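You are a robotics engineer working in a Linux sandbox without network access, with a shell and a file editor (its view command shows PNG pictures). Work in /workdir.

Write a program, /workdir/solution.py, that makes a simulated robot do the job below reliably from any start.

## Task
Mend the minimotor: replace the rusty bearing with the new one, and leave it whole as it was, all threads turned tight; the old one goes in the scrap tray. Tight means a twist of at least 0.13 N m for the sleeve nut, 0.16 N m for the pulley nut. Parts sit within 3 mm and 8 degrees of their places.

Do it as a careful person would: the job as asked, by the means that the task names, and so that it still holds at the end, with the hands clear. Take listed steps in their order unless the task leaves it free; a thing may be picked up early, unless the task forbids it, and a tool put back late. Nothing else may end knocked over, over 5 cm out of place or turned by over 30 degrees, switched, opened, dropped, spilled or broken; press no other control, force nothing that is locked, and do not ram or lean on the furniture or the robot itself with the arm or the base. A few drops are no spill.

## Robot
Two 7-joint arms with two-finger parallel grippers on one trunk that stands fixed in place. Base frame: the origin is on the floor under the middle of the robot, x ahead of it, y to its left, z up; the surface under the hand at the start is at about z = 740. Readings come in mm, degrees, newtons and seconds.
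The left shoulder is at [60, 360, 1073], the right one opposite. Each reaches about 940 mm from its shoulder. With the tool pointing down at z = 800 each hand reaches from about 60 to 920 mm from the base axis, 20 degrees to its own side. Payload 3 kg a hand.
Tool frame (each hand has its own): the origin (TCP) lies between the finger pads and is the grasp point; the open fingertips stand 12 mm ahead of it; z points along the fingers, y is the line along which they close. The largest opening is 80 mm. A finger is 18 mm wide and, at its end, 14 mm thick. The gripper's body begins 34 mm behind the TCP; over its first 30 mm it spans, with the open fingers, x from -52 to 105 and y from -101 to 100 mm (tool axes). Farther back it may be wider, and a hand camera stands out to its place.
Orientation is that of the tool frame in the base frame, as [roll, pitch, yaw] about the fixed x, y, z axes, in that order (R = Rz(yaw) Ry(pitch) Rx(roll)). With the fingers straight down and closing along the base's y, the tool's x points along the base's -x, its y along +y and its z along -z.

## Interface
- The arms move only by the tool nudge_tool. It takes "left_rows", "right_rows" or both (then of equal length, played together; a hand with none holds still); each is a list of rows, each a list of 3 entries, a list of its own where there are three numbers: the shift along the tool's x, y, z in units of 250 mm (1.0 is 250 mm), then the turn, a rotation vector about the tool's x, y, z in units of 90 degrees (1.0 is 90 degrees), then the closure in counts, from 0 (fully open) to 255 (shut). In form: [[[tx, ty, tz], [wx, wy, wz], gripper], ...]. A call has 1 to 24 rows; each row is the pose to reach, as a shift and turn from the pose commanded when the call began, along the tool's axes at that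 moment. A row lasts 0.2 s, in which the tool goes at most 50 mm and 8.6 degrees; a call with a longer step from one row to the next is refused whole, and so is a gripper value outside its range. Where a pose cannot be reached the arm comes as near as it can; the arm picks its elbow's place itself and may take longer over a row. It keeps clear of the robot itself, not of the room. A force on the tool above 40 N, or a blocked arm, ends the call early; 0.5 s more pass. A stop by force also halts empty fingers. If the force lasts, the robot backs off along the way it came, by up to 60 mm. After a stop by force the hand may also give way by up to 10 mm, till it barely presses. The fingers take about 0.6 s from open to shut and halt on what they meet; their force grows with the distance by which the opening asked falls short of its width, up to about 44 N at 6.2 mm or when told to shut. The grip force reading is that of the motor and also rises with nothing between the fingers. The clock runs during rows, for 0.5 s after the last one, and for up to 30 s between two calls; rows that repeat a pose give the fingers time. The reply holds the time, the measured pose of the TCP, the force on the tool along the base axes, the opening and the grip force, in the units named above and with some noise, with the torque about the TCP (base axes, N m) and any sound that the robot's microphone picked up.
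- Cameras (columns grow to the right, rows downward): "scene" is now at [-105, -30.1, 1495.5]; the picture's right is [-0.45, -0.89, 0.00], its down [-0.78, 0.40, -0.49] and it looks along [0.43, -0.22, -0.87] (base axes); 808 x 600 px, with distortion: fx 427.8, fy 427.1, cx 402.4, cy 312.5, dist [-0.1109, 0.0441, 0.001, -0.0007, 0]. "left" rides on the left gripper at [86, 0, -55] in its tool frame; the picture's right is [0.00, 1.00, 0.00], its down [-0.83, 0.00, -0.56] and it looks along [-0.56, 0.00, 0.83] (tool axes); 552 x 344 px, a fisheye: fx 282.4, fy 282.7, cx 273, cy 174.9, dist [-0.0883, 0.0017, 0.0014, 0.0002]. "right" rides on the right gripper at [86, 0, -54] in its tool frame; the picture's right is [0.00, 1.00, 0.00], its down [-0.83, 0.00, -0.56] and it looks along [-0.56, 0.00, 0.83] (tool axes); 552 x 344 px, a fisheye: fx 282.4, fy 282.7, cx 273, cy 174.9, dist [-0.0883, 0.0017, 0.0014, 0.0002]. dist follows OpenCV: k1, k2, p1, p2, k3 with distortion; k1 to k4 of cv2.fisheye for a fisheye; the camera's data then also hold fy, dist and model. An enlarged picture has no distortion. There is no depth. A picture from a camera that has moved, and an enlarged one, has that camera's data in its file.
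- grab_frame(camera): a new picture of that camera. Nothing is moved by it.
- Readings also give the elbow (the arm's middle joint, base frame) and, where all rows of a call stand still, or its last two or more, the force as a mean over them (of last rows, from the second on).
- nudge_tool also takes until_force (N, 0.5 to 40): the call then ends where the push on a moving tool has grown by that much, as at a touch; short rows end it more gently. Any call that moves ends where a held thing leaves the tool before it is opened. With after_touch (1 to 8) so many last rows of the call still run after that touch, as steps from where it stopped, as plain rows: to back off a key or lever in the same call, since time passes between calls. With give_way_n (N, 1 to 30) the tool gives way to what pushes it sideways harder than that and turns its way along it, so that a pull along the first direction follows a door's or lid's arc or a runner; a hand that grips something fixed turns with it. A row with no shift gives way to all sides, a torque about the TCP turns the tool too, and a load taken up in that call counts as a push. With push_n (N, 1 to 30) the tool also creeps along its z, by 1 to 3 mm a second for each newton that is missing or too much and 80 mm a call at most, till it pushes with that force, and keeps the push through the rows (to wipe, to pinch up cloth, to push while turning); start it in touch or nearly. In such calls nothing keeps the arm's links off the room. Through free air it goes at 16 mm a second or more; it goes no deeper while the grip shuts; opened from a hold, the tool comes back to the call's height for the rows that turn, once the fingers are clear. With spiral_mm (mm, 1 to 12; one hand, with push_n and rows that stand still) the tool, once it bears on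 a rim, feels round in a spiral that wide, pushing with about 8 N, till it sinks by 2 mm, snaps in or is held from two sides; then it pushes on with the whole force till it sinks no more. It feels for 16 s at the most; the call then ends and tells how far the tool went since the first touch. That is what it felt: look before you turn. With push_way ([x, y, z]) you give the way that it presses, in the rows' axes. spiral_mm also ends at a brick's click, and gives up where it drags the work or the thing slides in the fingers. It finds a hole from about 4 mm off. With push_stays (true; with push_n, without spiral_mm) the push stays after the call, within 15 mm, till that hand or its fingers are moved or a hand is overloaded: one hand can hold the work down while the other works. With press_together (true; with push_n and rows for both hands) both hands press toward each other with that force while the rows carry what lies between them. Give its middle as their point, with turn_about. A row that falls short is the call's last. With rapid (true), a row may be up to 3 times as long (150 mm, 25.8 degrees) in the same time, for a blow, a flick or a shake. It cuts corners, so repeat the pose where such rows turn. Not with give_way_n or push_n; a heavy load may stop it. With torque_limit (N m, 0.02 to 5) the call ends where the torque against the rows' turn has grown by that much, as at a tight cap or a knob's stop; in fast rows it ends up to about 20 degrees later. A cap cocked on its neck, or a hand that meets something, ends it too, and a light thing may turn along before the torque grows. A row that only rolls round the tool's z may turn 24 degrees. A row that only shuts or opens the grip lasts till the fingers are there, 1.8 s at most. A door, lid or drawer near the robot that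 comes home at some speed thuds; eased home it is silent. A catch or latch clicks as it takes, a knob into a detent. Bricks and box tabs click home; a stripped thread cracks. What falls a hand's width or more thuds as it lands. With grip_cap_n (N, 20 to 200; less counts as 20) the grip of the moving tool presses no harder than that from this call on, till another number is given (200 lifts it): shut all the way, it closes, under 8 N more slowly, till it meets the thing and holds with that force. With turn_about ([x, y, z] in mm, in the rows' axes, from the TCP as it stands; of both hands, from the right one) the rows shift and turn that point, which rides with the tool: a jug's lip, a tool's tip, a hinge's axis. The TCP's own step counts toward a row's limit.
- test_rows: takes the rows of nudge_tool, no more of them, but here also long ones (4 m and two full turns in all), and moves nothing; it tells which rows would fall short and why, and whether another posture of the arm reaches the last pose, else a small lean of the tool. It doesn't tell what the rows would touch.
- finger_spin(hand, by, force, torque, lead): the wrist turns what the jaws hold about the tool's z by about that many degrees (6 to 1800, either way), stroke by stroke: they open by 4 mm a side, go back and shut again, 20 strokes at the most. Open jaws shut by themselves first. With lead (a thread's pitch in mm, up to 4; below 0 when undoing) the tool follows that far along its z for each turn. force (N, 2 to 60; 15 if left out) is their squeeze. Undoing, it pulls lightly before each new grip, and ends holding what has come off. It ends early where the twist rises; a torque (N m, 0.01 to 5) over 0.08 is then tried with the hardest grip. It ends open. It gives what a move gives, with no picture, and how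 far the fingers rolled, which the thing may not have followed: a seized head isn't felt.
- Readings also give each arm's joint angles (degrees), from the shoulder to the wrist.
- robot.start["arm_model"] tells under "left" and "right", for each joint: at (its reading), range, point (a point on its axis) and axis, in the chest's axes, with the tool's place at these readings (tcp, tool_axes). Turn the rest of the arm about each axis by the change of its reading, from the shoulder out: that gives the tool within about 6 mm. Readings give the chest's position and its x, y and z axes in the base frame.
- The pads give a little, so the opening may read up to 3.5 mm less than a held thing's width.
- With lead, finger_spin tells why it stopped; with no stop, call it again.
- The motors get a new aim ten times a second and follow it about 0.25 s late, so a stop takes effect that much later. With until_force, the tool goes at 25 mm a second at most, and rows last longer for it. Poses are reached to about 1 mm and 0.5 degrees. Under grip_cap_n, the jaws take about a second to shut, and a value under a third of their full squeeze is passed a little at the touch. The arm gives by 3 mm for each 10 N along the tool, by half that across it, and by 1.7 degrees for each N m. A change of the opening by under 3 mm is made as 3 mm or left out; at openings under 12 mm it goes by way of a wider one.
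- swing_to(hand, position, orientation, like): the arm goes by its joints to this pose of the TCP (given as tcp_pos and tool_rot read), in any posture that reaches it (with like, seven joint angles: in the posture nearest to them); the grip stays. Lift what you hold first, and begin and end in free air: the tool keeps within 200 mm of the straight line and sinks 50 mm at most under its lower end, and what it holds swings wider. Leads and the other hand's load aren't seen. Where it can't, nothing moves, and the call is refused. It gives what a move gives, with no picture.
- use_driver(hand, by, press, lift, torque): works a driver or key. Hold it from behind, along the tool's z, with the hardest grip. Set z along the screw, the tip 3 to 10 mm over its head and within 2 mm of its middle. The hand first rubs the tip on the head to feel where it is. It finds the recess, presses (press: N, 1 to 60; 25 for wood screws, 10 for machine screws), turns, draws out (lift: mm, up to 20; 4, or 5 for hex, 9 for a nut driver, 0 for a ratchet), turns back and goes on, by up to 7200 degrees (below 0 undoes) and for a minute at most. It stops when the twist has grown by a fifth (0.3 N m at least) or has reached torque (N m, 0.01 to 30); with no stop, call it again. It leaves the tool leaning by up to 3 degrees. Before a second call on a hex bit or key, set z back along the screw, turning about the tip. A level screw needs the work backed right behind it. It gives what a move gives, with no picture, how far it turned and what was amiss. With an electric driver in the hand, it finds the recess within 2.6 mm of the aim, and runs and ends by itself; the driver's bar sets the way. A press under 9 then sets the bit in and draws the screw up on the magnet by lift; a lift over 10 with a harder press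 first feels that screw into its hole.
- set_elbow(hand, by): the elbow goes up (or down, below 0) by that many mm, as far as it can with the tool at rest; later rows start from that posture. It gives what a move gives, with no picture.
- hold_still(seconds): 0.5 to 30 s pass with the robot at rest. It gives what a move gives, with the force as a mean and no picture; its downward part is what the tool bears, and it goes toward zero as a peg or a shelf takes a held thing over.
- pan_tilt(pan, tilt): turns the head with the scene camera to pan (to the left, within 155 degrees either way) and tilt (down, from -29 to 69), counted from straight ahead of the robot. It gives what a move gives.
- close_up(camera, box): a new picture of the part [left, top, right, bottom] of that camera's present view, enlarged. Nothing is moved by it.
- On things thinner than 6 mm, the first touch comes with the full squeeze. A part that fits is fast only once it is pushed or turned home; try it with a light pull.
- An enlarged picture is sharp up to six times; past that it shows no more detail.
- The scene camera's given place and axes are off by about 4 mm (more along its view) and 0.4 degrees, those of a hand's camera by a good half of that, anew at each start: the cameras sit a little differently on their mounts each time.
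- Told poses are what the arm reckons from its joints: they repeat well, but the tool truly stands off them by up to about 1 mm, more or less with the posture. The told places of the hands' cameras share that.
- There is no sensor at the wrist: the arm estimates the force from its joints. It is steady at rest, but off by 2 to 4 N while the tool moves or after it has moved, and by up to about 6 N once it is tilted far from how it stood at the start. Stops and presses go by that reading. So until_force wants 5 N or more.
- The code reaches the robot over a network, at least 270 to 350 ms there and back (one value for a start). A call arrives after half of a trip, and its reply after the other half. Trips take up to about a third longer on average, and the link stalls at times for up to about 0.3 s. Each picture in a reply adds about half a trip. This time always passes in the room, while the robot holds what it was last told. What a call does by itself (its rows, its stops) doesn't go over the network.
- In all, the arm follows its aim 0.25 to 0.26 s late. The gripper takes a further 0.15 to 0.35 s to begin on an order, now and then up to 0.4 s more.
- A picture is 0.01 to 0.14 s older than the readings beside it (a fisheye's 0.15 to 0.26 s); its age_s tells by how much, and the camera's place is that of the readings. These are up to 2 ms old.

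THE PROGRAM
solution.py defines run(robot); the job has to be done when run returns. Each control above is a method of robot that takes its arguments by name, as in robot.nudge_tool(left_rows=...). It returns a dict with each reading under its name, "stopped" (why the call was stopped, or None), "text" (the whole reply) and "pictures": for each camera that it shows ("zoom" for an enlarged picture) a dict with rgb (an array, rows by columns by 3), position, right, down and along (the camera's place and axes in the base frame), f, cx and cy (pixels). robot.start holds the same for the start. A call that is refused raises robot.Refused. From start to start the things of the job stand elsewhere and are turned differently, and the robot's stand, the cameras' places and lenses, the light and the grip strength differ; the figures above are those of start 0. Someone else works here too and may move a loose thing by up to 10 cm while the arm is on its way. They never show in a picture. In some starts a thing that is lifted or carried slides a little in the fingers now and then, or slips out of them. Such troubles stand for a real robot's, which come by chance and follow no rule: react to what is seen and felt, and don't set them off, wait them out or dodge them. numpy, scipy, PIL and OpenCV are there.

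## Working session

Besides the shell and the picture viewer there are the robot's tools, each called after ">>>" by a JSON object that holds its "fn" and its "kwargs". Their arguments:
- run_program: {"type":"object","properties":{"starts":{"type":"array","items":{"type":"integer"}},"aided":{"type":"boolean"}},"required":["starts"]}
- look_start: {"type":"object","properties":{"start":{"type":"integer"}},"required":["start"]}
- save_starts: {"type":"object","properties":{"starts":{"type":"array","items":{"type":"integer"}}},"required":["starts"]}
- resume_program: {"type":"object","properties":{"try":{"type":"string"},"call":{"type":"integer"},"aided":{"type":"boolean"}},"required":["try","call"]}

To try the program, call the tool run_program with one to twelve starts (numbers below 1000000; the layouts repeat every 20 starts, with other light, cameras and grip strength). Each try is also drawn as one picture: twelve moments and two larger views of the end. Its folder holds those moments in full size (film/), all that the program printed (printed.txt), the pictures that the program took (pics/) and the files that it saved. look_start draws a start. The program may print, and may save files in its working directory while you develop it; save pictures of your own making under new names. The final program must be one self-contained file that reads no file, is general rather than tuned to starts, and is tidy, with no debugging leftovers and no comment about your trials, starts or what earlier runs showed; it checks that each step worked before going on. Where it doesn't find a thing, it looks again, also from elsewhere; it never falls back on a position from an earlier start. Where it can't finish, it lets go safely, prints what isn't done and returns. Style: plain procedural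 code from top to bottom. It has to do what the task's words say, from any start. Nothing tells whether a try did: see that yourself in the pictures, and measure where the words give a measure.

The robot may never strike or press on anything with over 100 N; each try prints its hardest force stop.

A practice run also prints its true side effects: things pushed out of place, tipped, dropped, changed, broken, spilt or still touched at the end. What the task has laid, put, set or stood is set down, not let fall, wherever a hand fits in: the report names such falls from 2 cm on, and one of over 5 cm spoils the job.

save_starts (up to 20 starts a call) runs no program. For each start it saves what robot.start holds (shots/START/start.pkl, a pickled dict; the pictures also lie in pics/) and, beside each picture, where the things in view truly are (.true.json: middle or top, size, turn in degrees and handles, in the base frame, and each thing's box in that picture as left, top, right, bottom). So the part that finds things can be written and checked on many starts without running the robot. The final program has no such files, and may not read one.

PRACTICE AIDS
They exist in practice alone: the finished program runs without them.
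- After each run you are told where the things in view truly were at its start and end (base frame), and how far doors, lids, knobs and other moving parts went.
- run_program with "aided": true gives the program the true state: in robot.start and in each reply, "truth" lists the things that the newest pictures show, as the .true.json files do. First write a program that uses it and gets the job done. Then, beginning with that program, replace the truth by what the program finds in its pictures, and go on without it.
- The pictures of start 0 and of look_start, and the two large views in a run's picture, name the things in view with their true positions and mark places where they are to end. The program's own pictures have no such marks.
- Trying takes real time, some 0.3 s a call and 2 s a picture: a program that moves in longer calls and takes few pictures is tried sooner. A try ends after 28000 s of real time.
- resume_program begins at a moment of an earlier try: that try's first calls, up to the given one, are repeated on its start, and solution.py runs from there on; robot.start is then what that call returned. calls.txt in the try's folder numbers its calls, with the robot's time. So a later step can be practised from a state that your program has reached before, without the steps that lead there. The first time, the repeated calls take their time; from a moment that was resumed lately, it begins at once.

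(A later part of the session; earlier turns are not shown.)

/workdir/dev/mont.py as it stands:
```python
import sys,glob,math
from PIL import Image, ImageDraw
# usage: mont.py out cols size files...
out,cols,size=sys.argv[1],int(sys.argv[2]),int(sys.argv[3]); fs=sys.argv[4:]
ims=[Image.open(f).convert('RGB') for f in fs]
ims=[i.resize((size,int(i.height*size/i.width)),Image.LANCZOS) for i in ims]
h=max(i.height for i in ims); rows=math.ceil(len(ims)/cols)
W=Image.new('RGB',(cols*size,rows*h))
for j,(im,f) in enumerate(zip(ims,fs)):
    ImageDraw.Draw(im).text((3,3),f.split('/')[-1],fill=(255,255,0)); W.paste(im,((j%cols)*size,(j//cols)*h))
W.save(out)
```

```bash
cd /workdir; python3 dev/mont.py view/a.png 3 520 runs/032_start35/m033.jpg runs/032_start35/m037.jpg runs/032_start35/m056.jpg runs/032_start35/m063.jpg runs/032_start35/m064.jpg runs/032_start35/s066_066.jpg; ls runs/032_start35 | grep "^s0" | head -8; python3 dev/lg.py 032_start35 338 368 1 | cut -c1-200;  python3 dev/lg.py 032_start35 400 700 0 | grep -v "view m\|credit 0.0" | cut -c1-200
```

```text
s044_043.jpg
s044_044.jpg
s045_043.jpg
s045_045.jpg
s047_046.jpg
s047_047.jpg
s065_064.jpg
s065_065.jpg
338 711.2 m061 sight met 0.36 pose [456.65 44.33 855.05 0.51 0. -145.17] off [0.36 0.56 0.03 -0. 0. -145.17]
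338 711.2 m062 with_turn met 0.55 pose [456.42 44.07 854.72 0.72 0. 98.65] off [-0.23 -0.26 -0.31 0.21 0. 98.65]
338 711.2 ===== 12 put back the right sleeve nut
338 711.2 > take right sleeve nut
338 711.2 > choose_grip right sleeve nut
340 713.7 . l 1r [455.0 44.2 921.0] [179.9 -42.1 -119.3] F [-2.2 -1.4 -2.5] M [-0.06] w 28.9 g 0.1
341 715.2 . l 3r [455.6 44.1 987.5] [179.9 -42.0 -119.3] F [-2.3 -0.1 -0.8] M [0.08] w 28.9 g 0.2
342 718.9 . l 14r [421.8 189.6 986.7] [-179.9 0.2 149.8] F [-1.6 -1.7 -1.1] M [-0.18] w 28.9 g 0.2
343 720.9 . l 6r [420.5 189.3 827.3] [-179.9 -0.2 150.0] F [-0.3 -0.9 0.6] M [0.1] w 28.9 g 0.0
344 720.9 m063 sight met 0.02 pose [425.24 184.39 757. 0.92 0. -128.54] off [3.81 -4.96 -0. -0. 0. -128.54]
344 720.9 > search right sleeve nut
346 724.0 . l 6r [420.8 189.4 986.6] [-179.9 -0.1 150.0] F [-1.9 -2.2 -2.4] M [-0.06] w 28.9 g 0.1
347 726.0 . l 6r [455.0 170.9 987.3] [179.6 -33.9 150.2] F [-4.4 -1.7 -1.4] M [-0.21] w 28.9 g 0.1
348 727.7 . l 1r [454.9 170.9 987.2] [179.6 -33.9 150.2] F [-4.3 -1.7 -1.5] M [-0.21] w 79.9 g 0.2
349 727.7 view m064 slant 0 rel [-35.24 145.13 0.] []
351 731.7 . l 8r [408.6 323.0 986.8] [-179.8 -6.1 104.9] F [-1.4 -0.3 -2.0] M [-0.13] w 79.9 g 0.0
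352 731.7 view m065 slant 28 rel [-29.66 209.03 10.56] []
352 731.7 SIGHTING s065 right sleeve nut credit 0.00 pose [425.7 248.85 757. 0. 0. 0.] middle [425.7 248.85 773.]
354 735.6 . l 6r [502.0 201.4 987.4] [179.9 -6.0 75.2] F [-2.1 0.7 -1.1] M [-0.08] w 79.9 g 0.0
355 735.6 view m066 slant 28 rel [26.12 85.05 3.55] []
355 735.6 SIGHTING s066 right sleeve nut credit 0.38 pose [470.43 143.05 762.39 -45.09 79. -44.98] middle [481.54 131.95 765.45]
355 735.6 > choose_grip right sleeve nut
355 735.6 > drag_out right sleeve nut
358 741.7 . l 1r [501.9 201.9 987.6] [179.8 -6.0 75.3] F [-2.1 0.4 -1.0] M [-0.1] w 0.0 g 29.5
359 744.0 . l 7r [482.4 132.8 987.4] [-179.8 37.9 90.2] F [0.0 0.9 -0.4] M [0.01] w 0.0 g 29.6
360 746.2 . l 7r [481.3 131.7 806.9] [-179.8 37.9 90.3] F [-1.3 1.3 -0.4] M [0.18] w 0.0 g 29.7
361 749.8 . l 18r {uf: 6} [481.9 131.5 791.8] [-180.0 38.3 89.8] F [-1.0 1.3 0.1] M [0.03] w 0.0 g 29.2 STOP r13 touch
362 754.9 . l 21r {'push_n': 8 'push_way': [0.62 -0.0 0.78]} [473.3 164.9 780.0] [179.7 36.7 89.5] F [-0.8 -2.5 6.6] M [0.07] w 0.0 g 29.1
363 756.6 . l 4r [472.3 167.1 812.4] [180.0 38.3 89.8] F [-2.8 1.0 -1.2] M [0.2] w 0.0 g 29.2
364 757.9 . l 2r [472.4 165.4 815.2] [-179.8 36.8 89.9] F [-3.3 1.1 -0.1] M [0.04] w 0.0 g 29.6
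364 757.9 > search right sleeve nut
366 760.3 . l 6r [472.5 165.0 987.0] [-179.8 36.7 89.9] F [-3.1 0.6 -1.5] M [0.0] w 0.0 g 29.6
367 763.2 . l 10r [473.5 125.4 987.0] [179.7 -33.9 90.4] F [-2.6 -2.2 -1.8] M [-0.36] w 0.0 g 29.0
368 764.8 . l 1r [473.8 125.1 987.3] [179.8 -34.4 90.4] F [-3.2 -2.0 -2.4] M [-0.42] w 79.9 g 0.1
400 819.5 SIGHTING s074 right sleeve nut credit 0.49 pose [459.89 154.01 762.26 133.63 79.49 -43.29] middle [471.34 143.22 765.18]
405 831.6 m075 sight met 0.63 pose [459.2 154.91 762.21 133.63 79.49 -43.29] off [-0.69 0.9 -0.05 -0. 0. -0.]
532 899.1 m076 measure_grip met 0.67 pose [345.86 312.81 785.4 -76.94 91.63 105.94] off [1.69 -1.46 0. 0.96 0.54 0.94]
552 920.4 SIGHTING s078 right sleeve nut credit 0.52 pose [345.02 314.19 765.88 105.95 90. 105.95] middle [340.63 329.57 765.88]
557 928.3 text: left hand out of reach approached as far as the arm can: row 1 (row 1: the arm would meet the robot's body; short by 26.0 mm and 0.0 degrees)
558 929.3 text: left hand out of reach approached as far as the arm can: row 1 (row 1: the arm would meet the robot's body; short by 29.0 mm and 0.0 degrees)
559 930.5 text: left hand out of reach approached as far as the arm can: row 1 (row 1: the arm would meet the robot's body; short by 29.0 mm and 0.0 degrees)
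563 938.8 m079 sight met 0.52 pose [344.9 314.93 766.21 105.95 90. 105.95] off [-0.12 0.74 0.33 0. -0. 0.]
574 960.9 m080 measure_grip met 0.78 pose [467.75 178.6 771.8 -149.88 0.6 122.41] off [2.23 -0.31 -0.38 -0. 0.59 263.52]
580 969.6 m081 sight met 0.47 pose [465.73 179.22 756.91 -149.88 0. 15.88] off [0.17 0.38 -0.09 0. 0. 15.88]
585 978.4 m082 sight met 0.66 pose [465.2 178.33 756.91 -149.88 0. 131.64] off [-0.53 -0.89 -0.09 -0. 0. 131.64]
594 995.3 m083 measure_grip met 0.65 pose [456.62 -1.7 900.17 -119.38 0.32 -67.63] off [-0.13 -0.28 -0.33 0. 0.03 6.87]
595 995.3 m084 sight_motor met 0.80 pose [455.7 43.48 757.02 0.73 0. 4.91] off [-0.71 -0.4 -0.01 0.22 0. 4.91]
596 995.3 m085 sight_stud met 0.56 pose [456.16 -1.72 868.99 0.73 0. 111.05] off [-0.11 -0.2 -0.03 0. 0. 111.05]
598 998.3 m086 measure_grip met 0.66 pose [456.78 -1.81 901.12 -119.38 0.25 74.44] off [0.03 0.11 -0.05 -0. 0.04 -0.07]
600 1003.2 . l 11r {uf: 6} [456.5 -1.8 909.4] [179.9 -0.1 150.5] F [-1.9 -2.2 0.6] M [0.18] w 18.9 g 38.8 STOP r10 touch
621 1086.3 . l 6r {'torque_limit': 0.17} [456.3 -1.7 905.1] [179.9 0.0 141.1] F [-1.2 0.8 0.0] M [-0.13] w 18.9 g 38.1 STOP r3 the torque grew by the amount asked
626 1093.6 . l 6r {'torque_limit': 0.17} [456.4 -1.6 904.2] [-180.0 -0.1 140.5] F [-0.7 -0.2 1.7] M [-0.15] w 18.9 g 38.1 STOP r3 the torque grew by the amount asked
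631 1100.7 . l 6r {'torque_limit': 0.17} [456.3 -1.4 904.2] [180.0 -0.2 146.5] F [-1.3 -0.8 -0.3] M [-0.1] w 18.9 g 38.1 STOP r2 the torque grew by the amount asked
635 1105.5 m087 sight met 0.70 pose [456.5 -1.82 868.94 0.73 0. -78.09] off [0.19 0.03 -0.08 0. 0. -78.09]
635 1105.5 ===== 13 put back the left sleeve nut
640 1114.4 m088 sight met 0.65 pose [425.68 249.25 756.9 0.01 0. 119.46] off [0.09 0.04 -0.1 0. 0. 119.46]
649 1131.5 m089 measure_grip met 0.69 pose [455.98 88.16 901.15 0.71 0.23 -134.15] off [0.38 -0.75 -0.05 0. -0.08 3.58]
650 1131.5 m090 sight_motor met 0.59 pose [455.97 42.95 757.02 0.88 0. -44.22] off [0.27 -0.53 -0. 0.16 0. -44.22]
651 1131.5 m091 sight_stud met 0.48 pose [455.92 87.96 868.98 0.88 0. 107.67] off [0.64 0.02 -0.04 -0. 0. 107.67]
653 1134.5 m092 measure_grip met 0.68 pose [455.72 87.97 901.25 0.91 0.24 46.51] off [-0.09 0.19 0.2 -0. 0.06 -1.4]
655 1139.3 . l 11r {uf: 6} [456.0 88.1 910.2] [-179.9 0.4 150.9] F [-0.9 -2.3 -1.0] M [-0.02] w 18.9 g 38.1 STOP r10 touch
676 1223.2 . l 6r {'torque_limit': 0.17} [455.8 88.7 904.6] [-180.0 0.0 149.2] F [-1.0 -2.4 -0.4] M [-0.02] w 18.9 g 38.3 STOP r2 the torque grew by the amount asked
681 1230.2 . l 6r {'torque_limit': 0.17} [456.4 88.2 904.6] [179.9 0.0 148.9] F [0.1 -0.4 -1.9] M [0.09] w 18.9 g 38.0 STOP r2 the torque grew by the amount asked
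686 1237.0 . l 6r {'torque_limit': 0.17} [456.4 88.2 904.6] [180.0 0.0 148.4] F [-1.6 -1.3 -0.2] M [-0.11] w 18.9 g 38.0 STOP r2 the torque grew by the amount asked
690 1241.7 m093 sight met 0.60 pose [456.35 88.37 869.11 0.88 0. -31.53] off [0.18 0.83 0.1 0. 0. -31.53]
690 1241.7 ===== 14 put back the collar
696 1250.4 m094 sight met 0.03 pose [484.94 284.25 757. -0.09 0. -41.75] off [4.22 -0.47 -0. 0. 0. -41.75]
```

View /workdir/view/a.png

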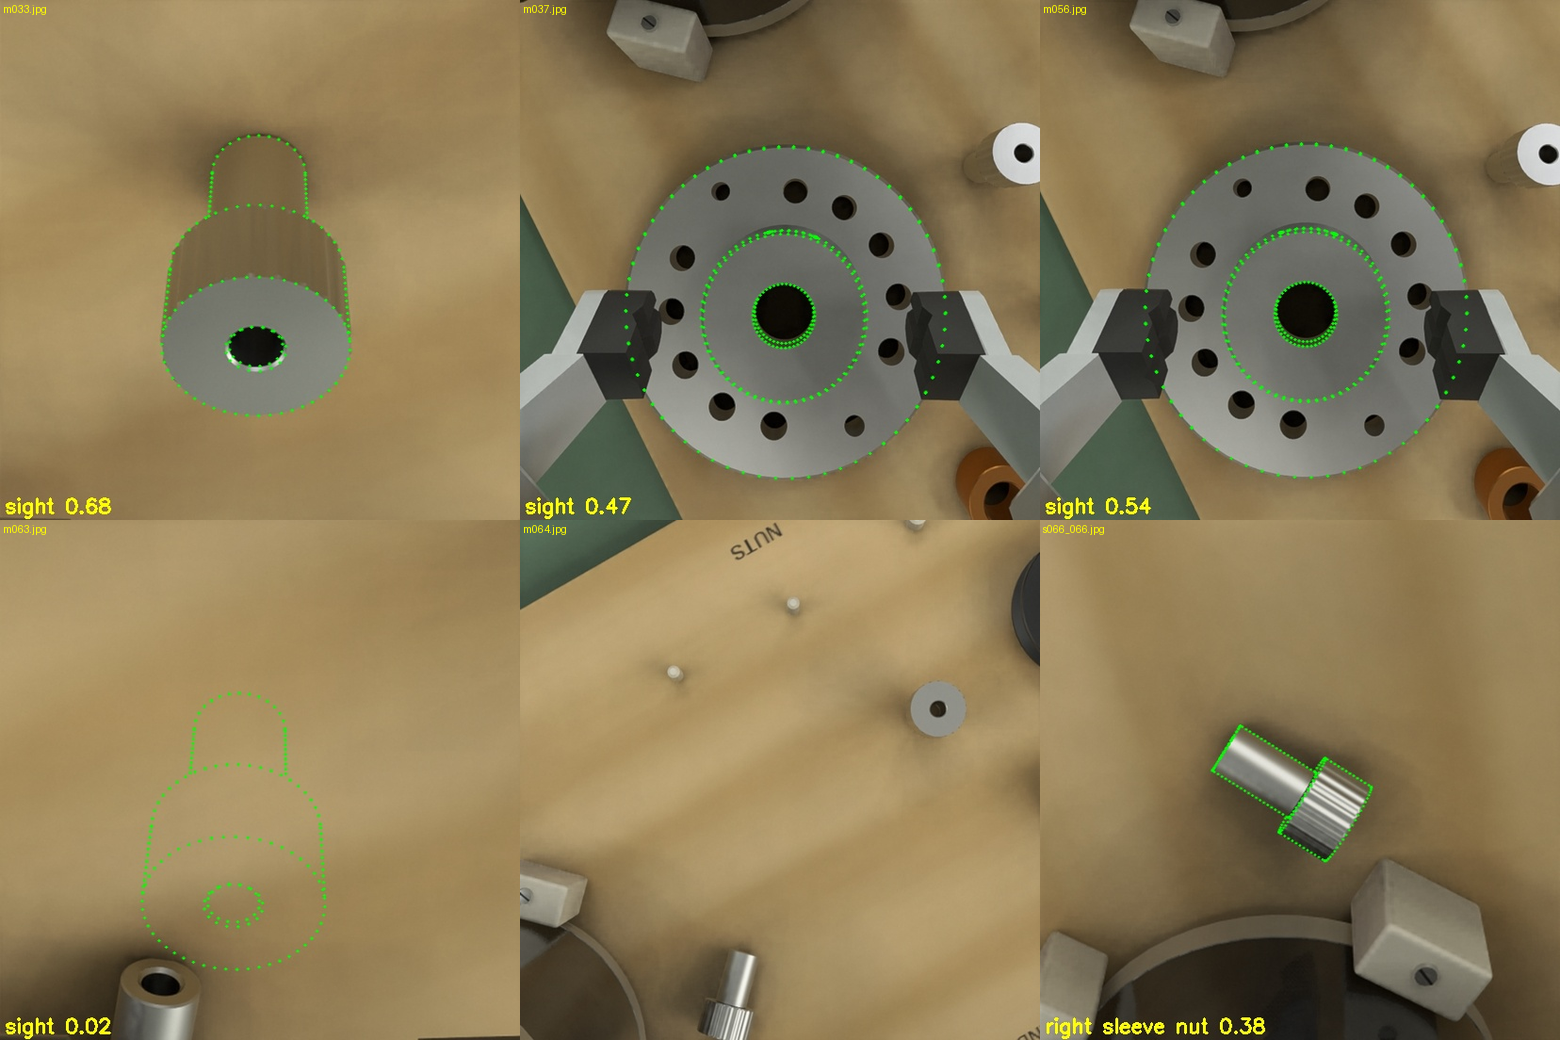

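```bash
cd /workdir; python3 dev/lg.py 032_start34 44 135 1 | cut -c1-200 | head -110
```

```text
44 78.5 . l 17r [455.0 95.9 987.4] [-179.9 -0.1 -149.7] F [0.7 1.3 0.8] M [0.04] w 37.0 g 0.3
45 79.7 . l 2r [455.1 95.5 973.7] [-179.9 -0.1 -149.8] F [0.5 0.7 0.9] M [0.04] w 37.0 g 0.0
46 79.7 m019 sight met 0.80 pose [454.6 96.11 924.2 0.11 0. 53.54] off [-0.19 -0.15 0.21 -0. 0. 53.54]
47 81.5 . l 2r [454.5 96.1 963.7] [-179.9 -0.1 -149.8] F [0.8 0.4 1.0] M [0.04] w 37.0 g 0.1
48 84.4 . l 10r {uf: 8} [454.7 95.9 939.3] [-179.9 -0.1 -149.8] F [0.7 -0.2 1.7] M [-0.04] w 37.0 g 0.1
48 84.4 > unscrew pulley nut
49 87.2 . l 10r [454.6 96.0 939.1] [179.9 -0.2 -30.2] F [0.7 0.1 0.9] M [0.08] w 37.0 g 0.0
50 93.3 . l 22r [454.9 96.0 939.8] [179.9 -0.1 -30.3] F [1.1 -0.5 -0.1] M [-0.01] w 37.5 g 0.3
51 99.2 . l 22r [455.0 95.8 940.6] [179.8 0.0 -30.4] F [0.3 0.2 -0.4] M [-0.01] w 37.5 g 0.1
52 105.2 . l 22r [454.5 95.9 941.4] [-179.9 -0.2 -30.6] F [-0.8 0.4 -0.2] M [-0.09] w 37.5 g 0.0
53 111.3 . l 22r [454.7 95.7 942.3] [-179.9 -0.1 -30.5] F [0.4 0.2 0.8] M [0.07] w 37.5 g 0.2
54 117.2 . l 22r [454.9 96.5 942.6] [179.9 -0.3 -30.4] F [1.3 0.1 -0.1] M [-0.09] w 37.5 g 0.1
55 123.2 . l 22r [455.0 96.2 943.4] [180.0 -0.1 -30.4] F [1.2 -0.6 0.2] M [0.03] w 37.5 g 0.0
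56 129.1 . l 22r [455.1 96.4 945.0] [179.8 -0.1 -30.6] F [-0.4 0.0 0.3] M [-0.05] w 37.5 g 0.2
57 135.2 . l 22r [454.6 96.0 945.4] [-180.0 -0.4 -30.4] F [1.3 0.2 -0.2] M [-0.05] w 37.5 g 0.1
58 141.2 . l 22r [454.4 95.5 946.4] [-180.0 -0.3 -30.5] F [0.9 0.0 -0.3] M [-0.05] w 37.5 g 0.0
59 147.1 . l 22r [454.6 96.3 946.6] [-179.9 0.0 -30.4] F [-0.6 0.0 -0.6] M [0.01] w 37.7 g 0.1
60 149.9 . l 10r [454.7 96.4 946.9] [-180.0 0.3 -149.4] F [-1.0 0.3 -0.2] M [-0.07] w 37.7 g 0.0
61 151.2 . l 2r [454.7 96.2 946.8] [179.8 -0.2 -150.5] F [-0.9 0.4 -0.5] M [-0.09] w 37.7 g 0.1
62 152.7 . l 1r [454.8 95.9 946.9] [179.8 -0.2 -150.5] F [-0.3 -1.0 -0.5] M [-0.04] w 26.5 g 44.3
63 155.1 . l 6r {uf: 6} [454.9 95.2 955.0] [180.0 0.2 -149.9] F [-0.1 0.6 -1.3] M [-0.04] w 26.0 g 44.2 STOP r6 touch
64 156.5 . l 1r [454.9 95.2 955.0] [180.0 0.2 -149.9] F [-0.1 0.7 -1.2] M [-0.04] w 37.1 g 0.0
65 158.2 . l 4r [455.1 96.4 946.6] [180.0 0.2 -149.9] F [-0.2 0.4 0.3] M [0.08] w 37.1 g 0.0
66 161.1 . l 10r [454.3 95.9 946.6] [-180.0 -0.3 -30.4] F [0.4 -0.2 -0.5] M [-0.03] w 37.1 g 0.1
67 167.1 . l 22r [454.9 95.5 947.4] [-179.8 -0.1 -30.5] F [0.7 -0.1 0.1] M [-0.06] w 37.7 g 0.0
68 173.0 . l 22r [454.2 96.5 948.7] [179.9 -0.3 -30.4] F [0.5 0.7 -0.4] M [0.01] w 37.7 g 0.0
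69 175.8 . l 10r [454.6 96.2 948.7] [-179.9 -0.1 -149.5] F [0.2 1.1 -0.7] M [0.01] w 37.7 g 0.0
70 177.1 . l 2r [454.8 96.3 947.2] [-180.0 -0.1 -150.1] F [0.4 1.1 -0.4] M [0.14] w 37.7 g 0.2
71 178.6 . l 1r [455.0 95.9 947.4] [-179.9 -0.1 -149.6] F [1.5 -1.1 -0.3] M [0.16] w 26.5 g 44.0
72 180.1 . l 6r {uf: 6} [455.0 95.9 947.4] [180.0 -0.1 -149.5] F [0.7 0.2 -0.3] M [0.18] w 26.5 g 43.9 STOP r3 touch
73 181.3 . l 1r [455.1 96.9 947.7] [-180.0 -0.1 -150.0] F [0.3 0.7 -0.4] M [0.01] w 37.5 g 0.0
74 182.6 . l 2r [454.0 95.5 947.6] [-180.0 -0.1 -150.0] F [0.7 1.1 -0.7] M [0.0] w 37.5 g 0.0
75 185.4 . l 10r [453.7 95.7 946.7] [-179.8 -0.1 -30.2] F [0.2 -0.2 0.7] M [0.02] w 37.5 g 0.1
76 191.5 . l 22r [454.1 95.8 947.6] [-179.8 -0.2 -30.2] F [1.0 0.3 -0.3] M [-0.01] w 37.4 g 0.0
77 197.3 . l 22r [454.0 96.2 948.8] [-179.9 -0.1 -30.2] F [0.6 -0.7 -0.6] M [0.02] w 37.8 g 0.1
78 200.2 . l 10r [454.5 96.2 948.6] [179.9 0.4 -149.5] F [0.8 1.2 -1.2] M [0.0] w 37.8 g 0.1
79 201.4 . l 2r [454.4 96.1 946.5] [179.7 -0.2 -149.9] F [0.9 1.5 -0.5] M [-0.12] w 37.8 g 0.0
80 202.7 . l 1r [454.5 95.8 946.6] [179.7 -0.1 -150.0] F [1.6 0.4 -0.7] M [0.0] w 26.9 g 44.1
81 204.1 . l 6r {uf: 6} [454.4 96.0 946.7] [-179.9 -0.4 -149.9] F [1.0 1.1 -0.3] M [0.02] w 26.7 g 43.5 STOP r3 touch
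82 205.6 . l 1r [454.5 95.9 946.7] [-179.9 -0.4 -149.9] F [1.1 1.2 -1.0] M [0.02] w 37.8 g 0.0
83 206.8 . l 2r [454.4 95.9 946.7] [-179.7 0.1 -149.9] F [1.1 1.1 -1.2] M [-0.05] w 37.8 g 0.1
84 209.7 . l 10r [454.4 95.1 946.6] [179.9 -0.2 -30.1] F [0.4 1.0 -0.1] M [-0.05] w 37.8 g 0.1
85 215.7 . l 22r [454.6 95.6 947.7] [-179.8 -0.2 -30.4] F [0.2 0.3 -0.6] M [0.04] w 37.8 g 0.0
86 221.8 . l 22r [455.1 95.4 948.1] [-179.6 -0.1 -30.4] F [1.7 -0.7 0.2] M [-0.05] w 37.8 g 0.0
87 224.6 . l 10r [454.8 96.3 948.5] [-180.0 0.4 -149.3] F [0.4 -0.1 -0.4] M [-0.15] w 37.8 g 0.0
88 225.9 . l 2r [455.0 96.0 947.1] [179.8 -0.2 -149.8] F [0.4 -0.2 0.3] M [0.02] w 37.8 g 0.0
89 227.3 . l 1r [454.9 96.1 947.2] [179.8 -0.1 -149.8] F [0.3 -0.1 0.3] M [0.02] w 26.9 g 44.6
90 229.4 . l 6r {uf: 6} [454.6 96.3 953.8] [-179.7 0.0 -149.8] F [0.6 0.3 -1.2] M [-0.05] w 26.9 g 44.1
91 230.8 . l 3r {uf: 15} [454.5 96.4 961.8] [-179.7 0.0 -149.8] F [0.8 0.4 -1.7] M [-0.09] w 26.9 g 43.5
91 230.8 > park pulley nut
93 230.8 > set_down pulley nut [554.54 346.57 772.21 30.11 0.1]
94 235.5 . l 15r [554.1 346.4 960.7] [179.9 0.1 -149.9] F [-0.1 0.0 -2.2] M [0.05] w 26.9 g 43.6
95 238.3 . l 10r [553.7 346.6 788.6] [179.9 0.2 -149.9] F [0.6 0.3 0.1] M [0.04] w 26.9 g 44.5
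96 238.3 m020 measure_grip met 0.82 pose [553.87 347.82 772.82 0.01 0.22 -165.19] off [0.33 1.28 -0.57 -0. -0.09 -33.73]
98 240.5 . l 2r [554.9 345.2 784.9] [180.0 -0.3 -149.9] F [0.4 0.6 -0.5] M [-0.02] w 26.9 g 44.1
99 243.8 . l 12r {uf: 6} [554.5 345.5 772.8] [180.0 -0.3 -149.9] F [0.1 0.2 -0.4] M [0.11] w 26.9 g 43.8
100 245.2 . l 1r [554.5 345.5 772.9] [180.0 -0.3 -149.9] F [0.2 0.2 0.1] M [0.11] w 37.0 g 0.1
101 246.8 . l 4r [553.7 345.6 806.6] [180.0 -0.3 -149.9] F [0.4 -0.1 -0.3] M [-0.02] w 37.0 g 0.1
102 246.8 m021 sight met 0.83 pose [554.54 346.49 756.6 0.01 0. 22.71] off [-0.04 -0.17 -0.4 0. 0. 22.71]
102 246.8 ===== 2 take off the pulley
102 246.8 > take pulley
102 246.8 > choose_grip pulley
103 248.5 . l 1r [553.8 345.6 806.6] [180.0 -0.3 -149.9] F [0.4 -0.2 -0.3] M [-0.02] w 37.0 g 0.1
104 250.7 . l 7r [553.2 344.9 987.7] [180.0 -0.3 -149.9] F [0.6 0.3 -0.7] M [-0.02] w 37.0 g 0.0
105 253.4 . l 9r [453.9 95.5 987.0] [179.9 0.3 -180.0] F [1.4 0.7 -0.6] M [0.04] w 37.0 g 0.1
106 254.7 . l 2r [455.1 96.3 961.8] [-180.0 -0.2 -179.9] F [1.0 -0.3 0.1] M [-0.07] w 37.0 g 0.0
107 254.7 m022 sight met 0.56 pose [455.52 96.91 899.09 0.11 0. -125.14] off [0.73 0.65 0.1 -0. 0. -125.14]
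108 256.5 . l 2r [455.2 97.1 952.4] [-180.0 -0.1 -179.9] F [1.5 -0.3 1.2] M [0.08] w 37.0 g 0.0
109 259.3 . l 10r {uf: 8} [456.0 97.3 927.0] [179.9 0.3 -179.9] F [0.3 0.3 1.1] M [0.09] w 37.0 g 0.1
110 260.8 . l 1r [456.0 96.7 927.2] [180.0 0.3 -179.9] F [0.6 -2.2 0.8] M [-0.05] w 27.4 g 44.4
111 262.6 . l 5r {uf: 30} [456.2 96.6 931.8] [179.9 0.3 -179.9] F [-0.1 -0.3 -3.2] M [0.01] w 27.4 g 43.7
112 264.7 . l 6r {uf: 15} [456.3 96.8 955.2] [179.9 0.3 -179.9] F [0.6 0.1 -2.9] M [0.04] w 27.4 g 44.0
112 264.7 > park pulley
114 264.7 > set_down pulley [419.74 376.14 785.21 -6.04 -0.3]
115 266.7 . l 2r [456.3 96.9 972.6] [179.9 0.3 -179.9] F [1.0 0.1 -3.7] M [-0.09] w 27.4 g 44.2
116 270.7 . l 16r [419.5 376.4 970.8] [-180.0 0.1 174.1] F [1.0 -1.2 -1.8] M [-0.02] w 27.4 g 43.7
117 273.6 . l 10r [419.1 375.8 801.2] [-180.0 0.2 174.1] F [0.5 0.6 -2.3] M [-0.01] w 27.4 g 44.2
118 273.6 m023 measure_grip met 0.63 pose [418.74 376.73 773.08 0.25 0.46 89.04] off [0.16 0.88 0.09 0. 0.36 94.94]
120 275.8 . l 2r [419.1 374.6 797.4] [-179.9 0.2 173.2] F [0.8 0.4 -1.9] M [0.1] w 27.4 g 43.4
121 279.3 . l 12r {uf: 6} [419.7 374.7 784.9] [180.0 0.2 173.3] F [1.1 -0.6 0.1] M [-0.03] w 27.4 g 43.7 STOP r12 touch
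122 280.6 . l 1r [419.7 374.7 784.9] [180.0 0.2 173.3] F [1.0 -0.4 1.0] M [-0.04] w 38.4 g 0.0
123 282.3 . l 4r [419.0 374.6 819.8] [180.0 0.2 173.2] F [0.7 1.5 -0.9] M [-0.14] w 38.4 g 0.0
124 282.3 m024 sight met 0.69 pose [418.91 375.91 756.88 -0.05 0. -176.3] off [-0.44 0.18 -0.12 -0. 0. -176.3]
124 282.3 ===== 3 take off the collar
124 282.3 > take collar
124 282.3 > choose_grip collar
125 284.3 . l 1r [419.0 374.6 819.8] [180.0 0.2 173.3] F [0.5 1.4 -0.8] M [-0.13] w 33.5 g 0.0
126 286.4 . l 6r [420.1 375.4 987.2] [180.0 0.2 173.3] F [0.5 -0.4 -0.9] M [-0.01] w 33.5 g 0.0
127 289.6 . l 12r [455.2 96.4 987.3] [-179.7 0.2 90.1] F [1.0 1.0 0.0] M [0.0] w 33.5 g 0.0
128 291.0 . l 3r [455.2 95.9 939.7] [179.9 0.0 90.1] F [0.2 -0.2 1.2] M [-0.07] w 33.5 g 0.1
129 291.0 m025 sight met 0.53 pose [455.21 96.75 887.02 0.11 0. 93.76] off [0.43 0.49 0.03 -0. 0. 93.76]
130 293.1 . l 3r [454.7 96.9 930.0] [179.9 0.0 90.1] F [0.3 -0.2 1.0] M [0.13] w 33.5 g 0.1
131 295.9 . l 10r {uf: 8} [455.7 96.9 904.1] [179.9 0.0 90.1] F [-0.3 -0.2 1.2] M [0.07] w 33.5 g 0.1
132 297.4 . l 1r [455.7 96.8 904.1] [179.9 0.0 90.1] F [-0.6 -0.4 1.3] M [0.05] w 22.8 g 43.8
133 299.2 . l 5r {uf: 30} [455.5 97.0 910.2] [179.9 0.0 90.1] F [-0.1 -0.3 -1.4] M [-0.02] w 22.8 g 43.9
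134 301.7 . l 8r {uf: 15} [455.4 97.1 942.7] [179.9 0.0 90.1] F [1.0 0.5 -2.4] M [-0.09] w 22.8 g 44.2
134 301.7 > park collar
```

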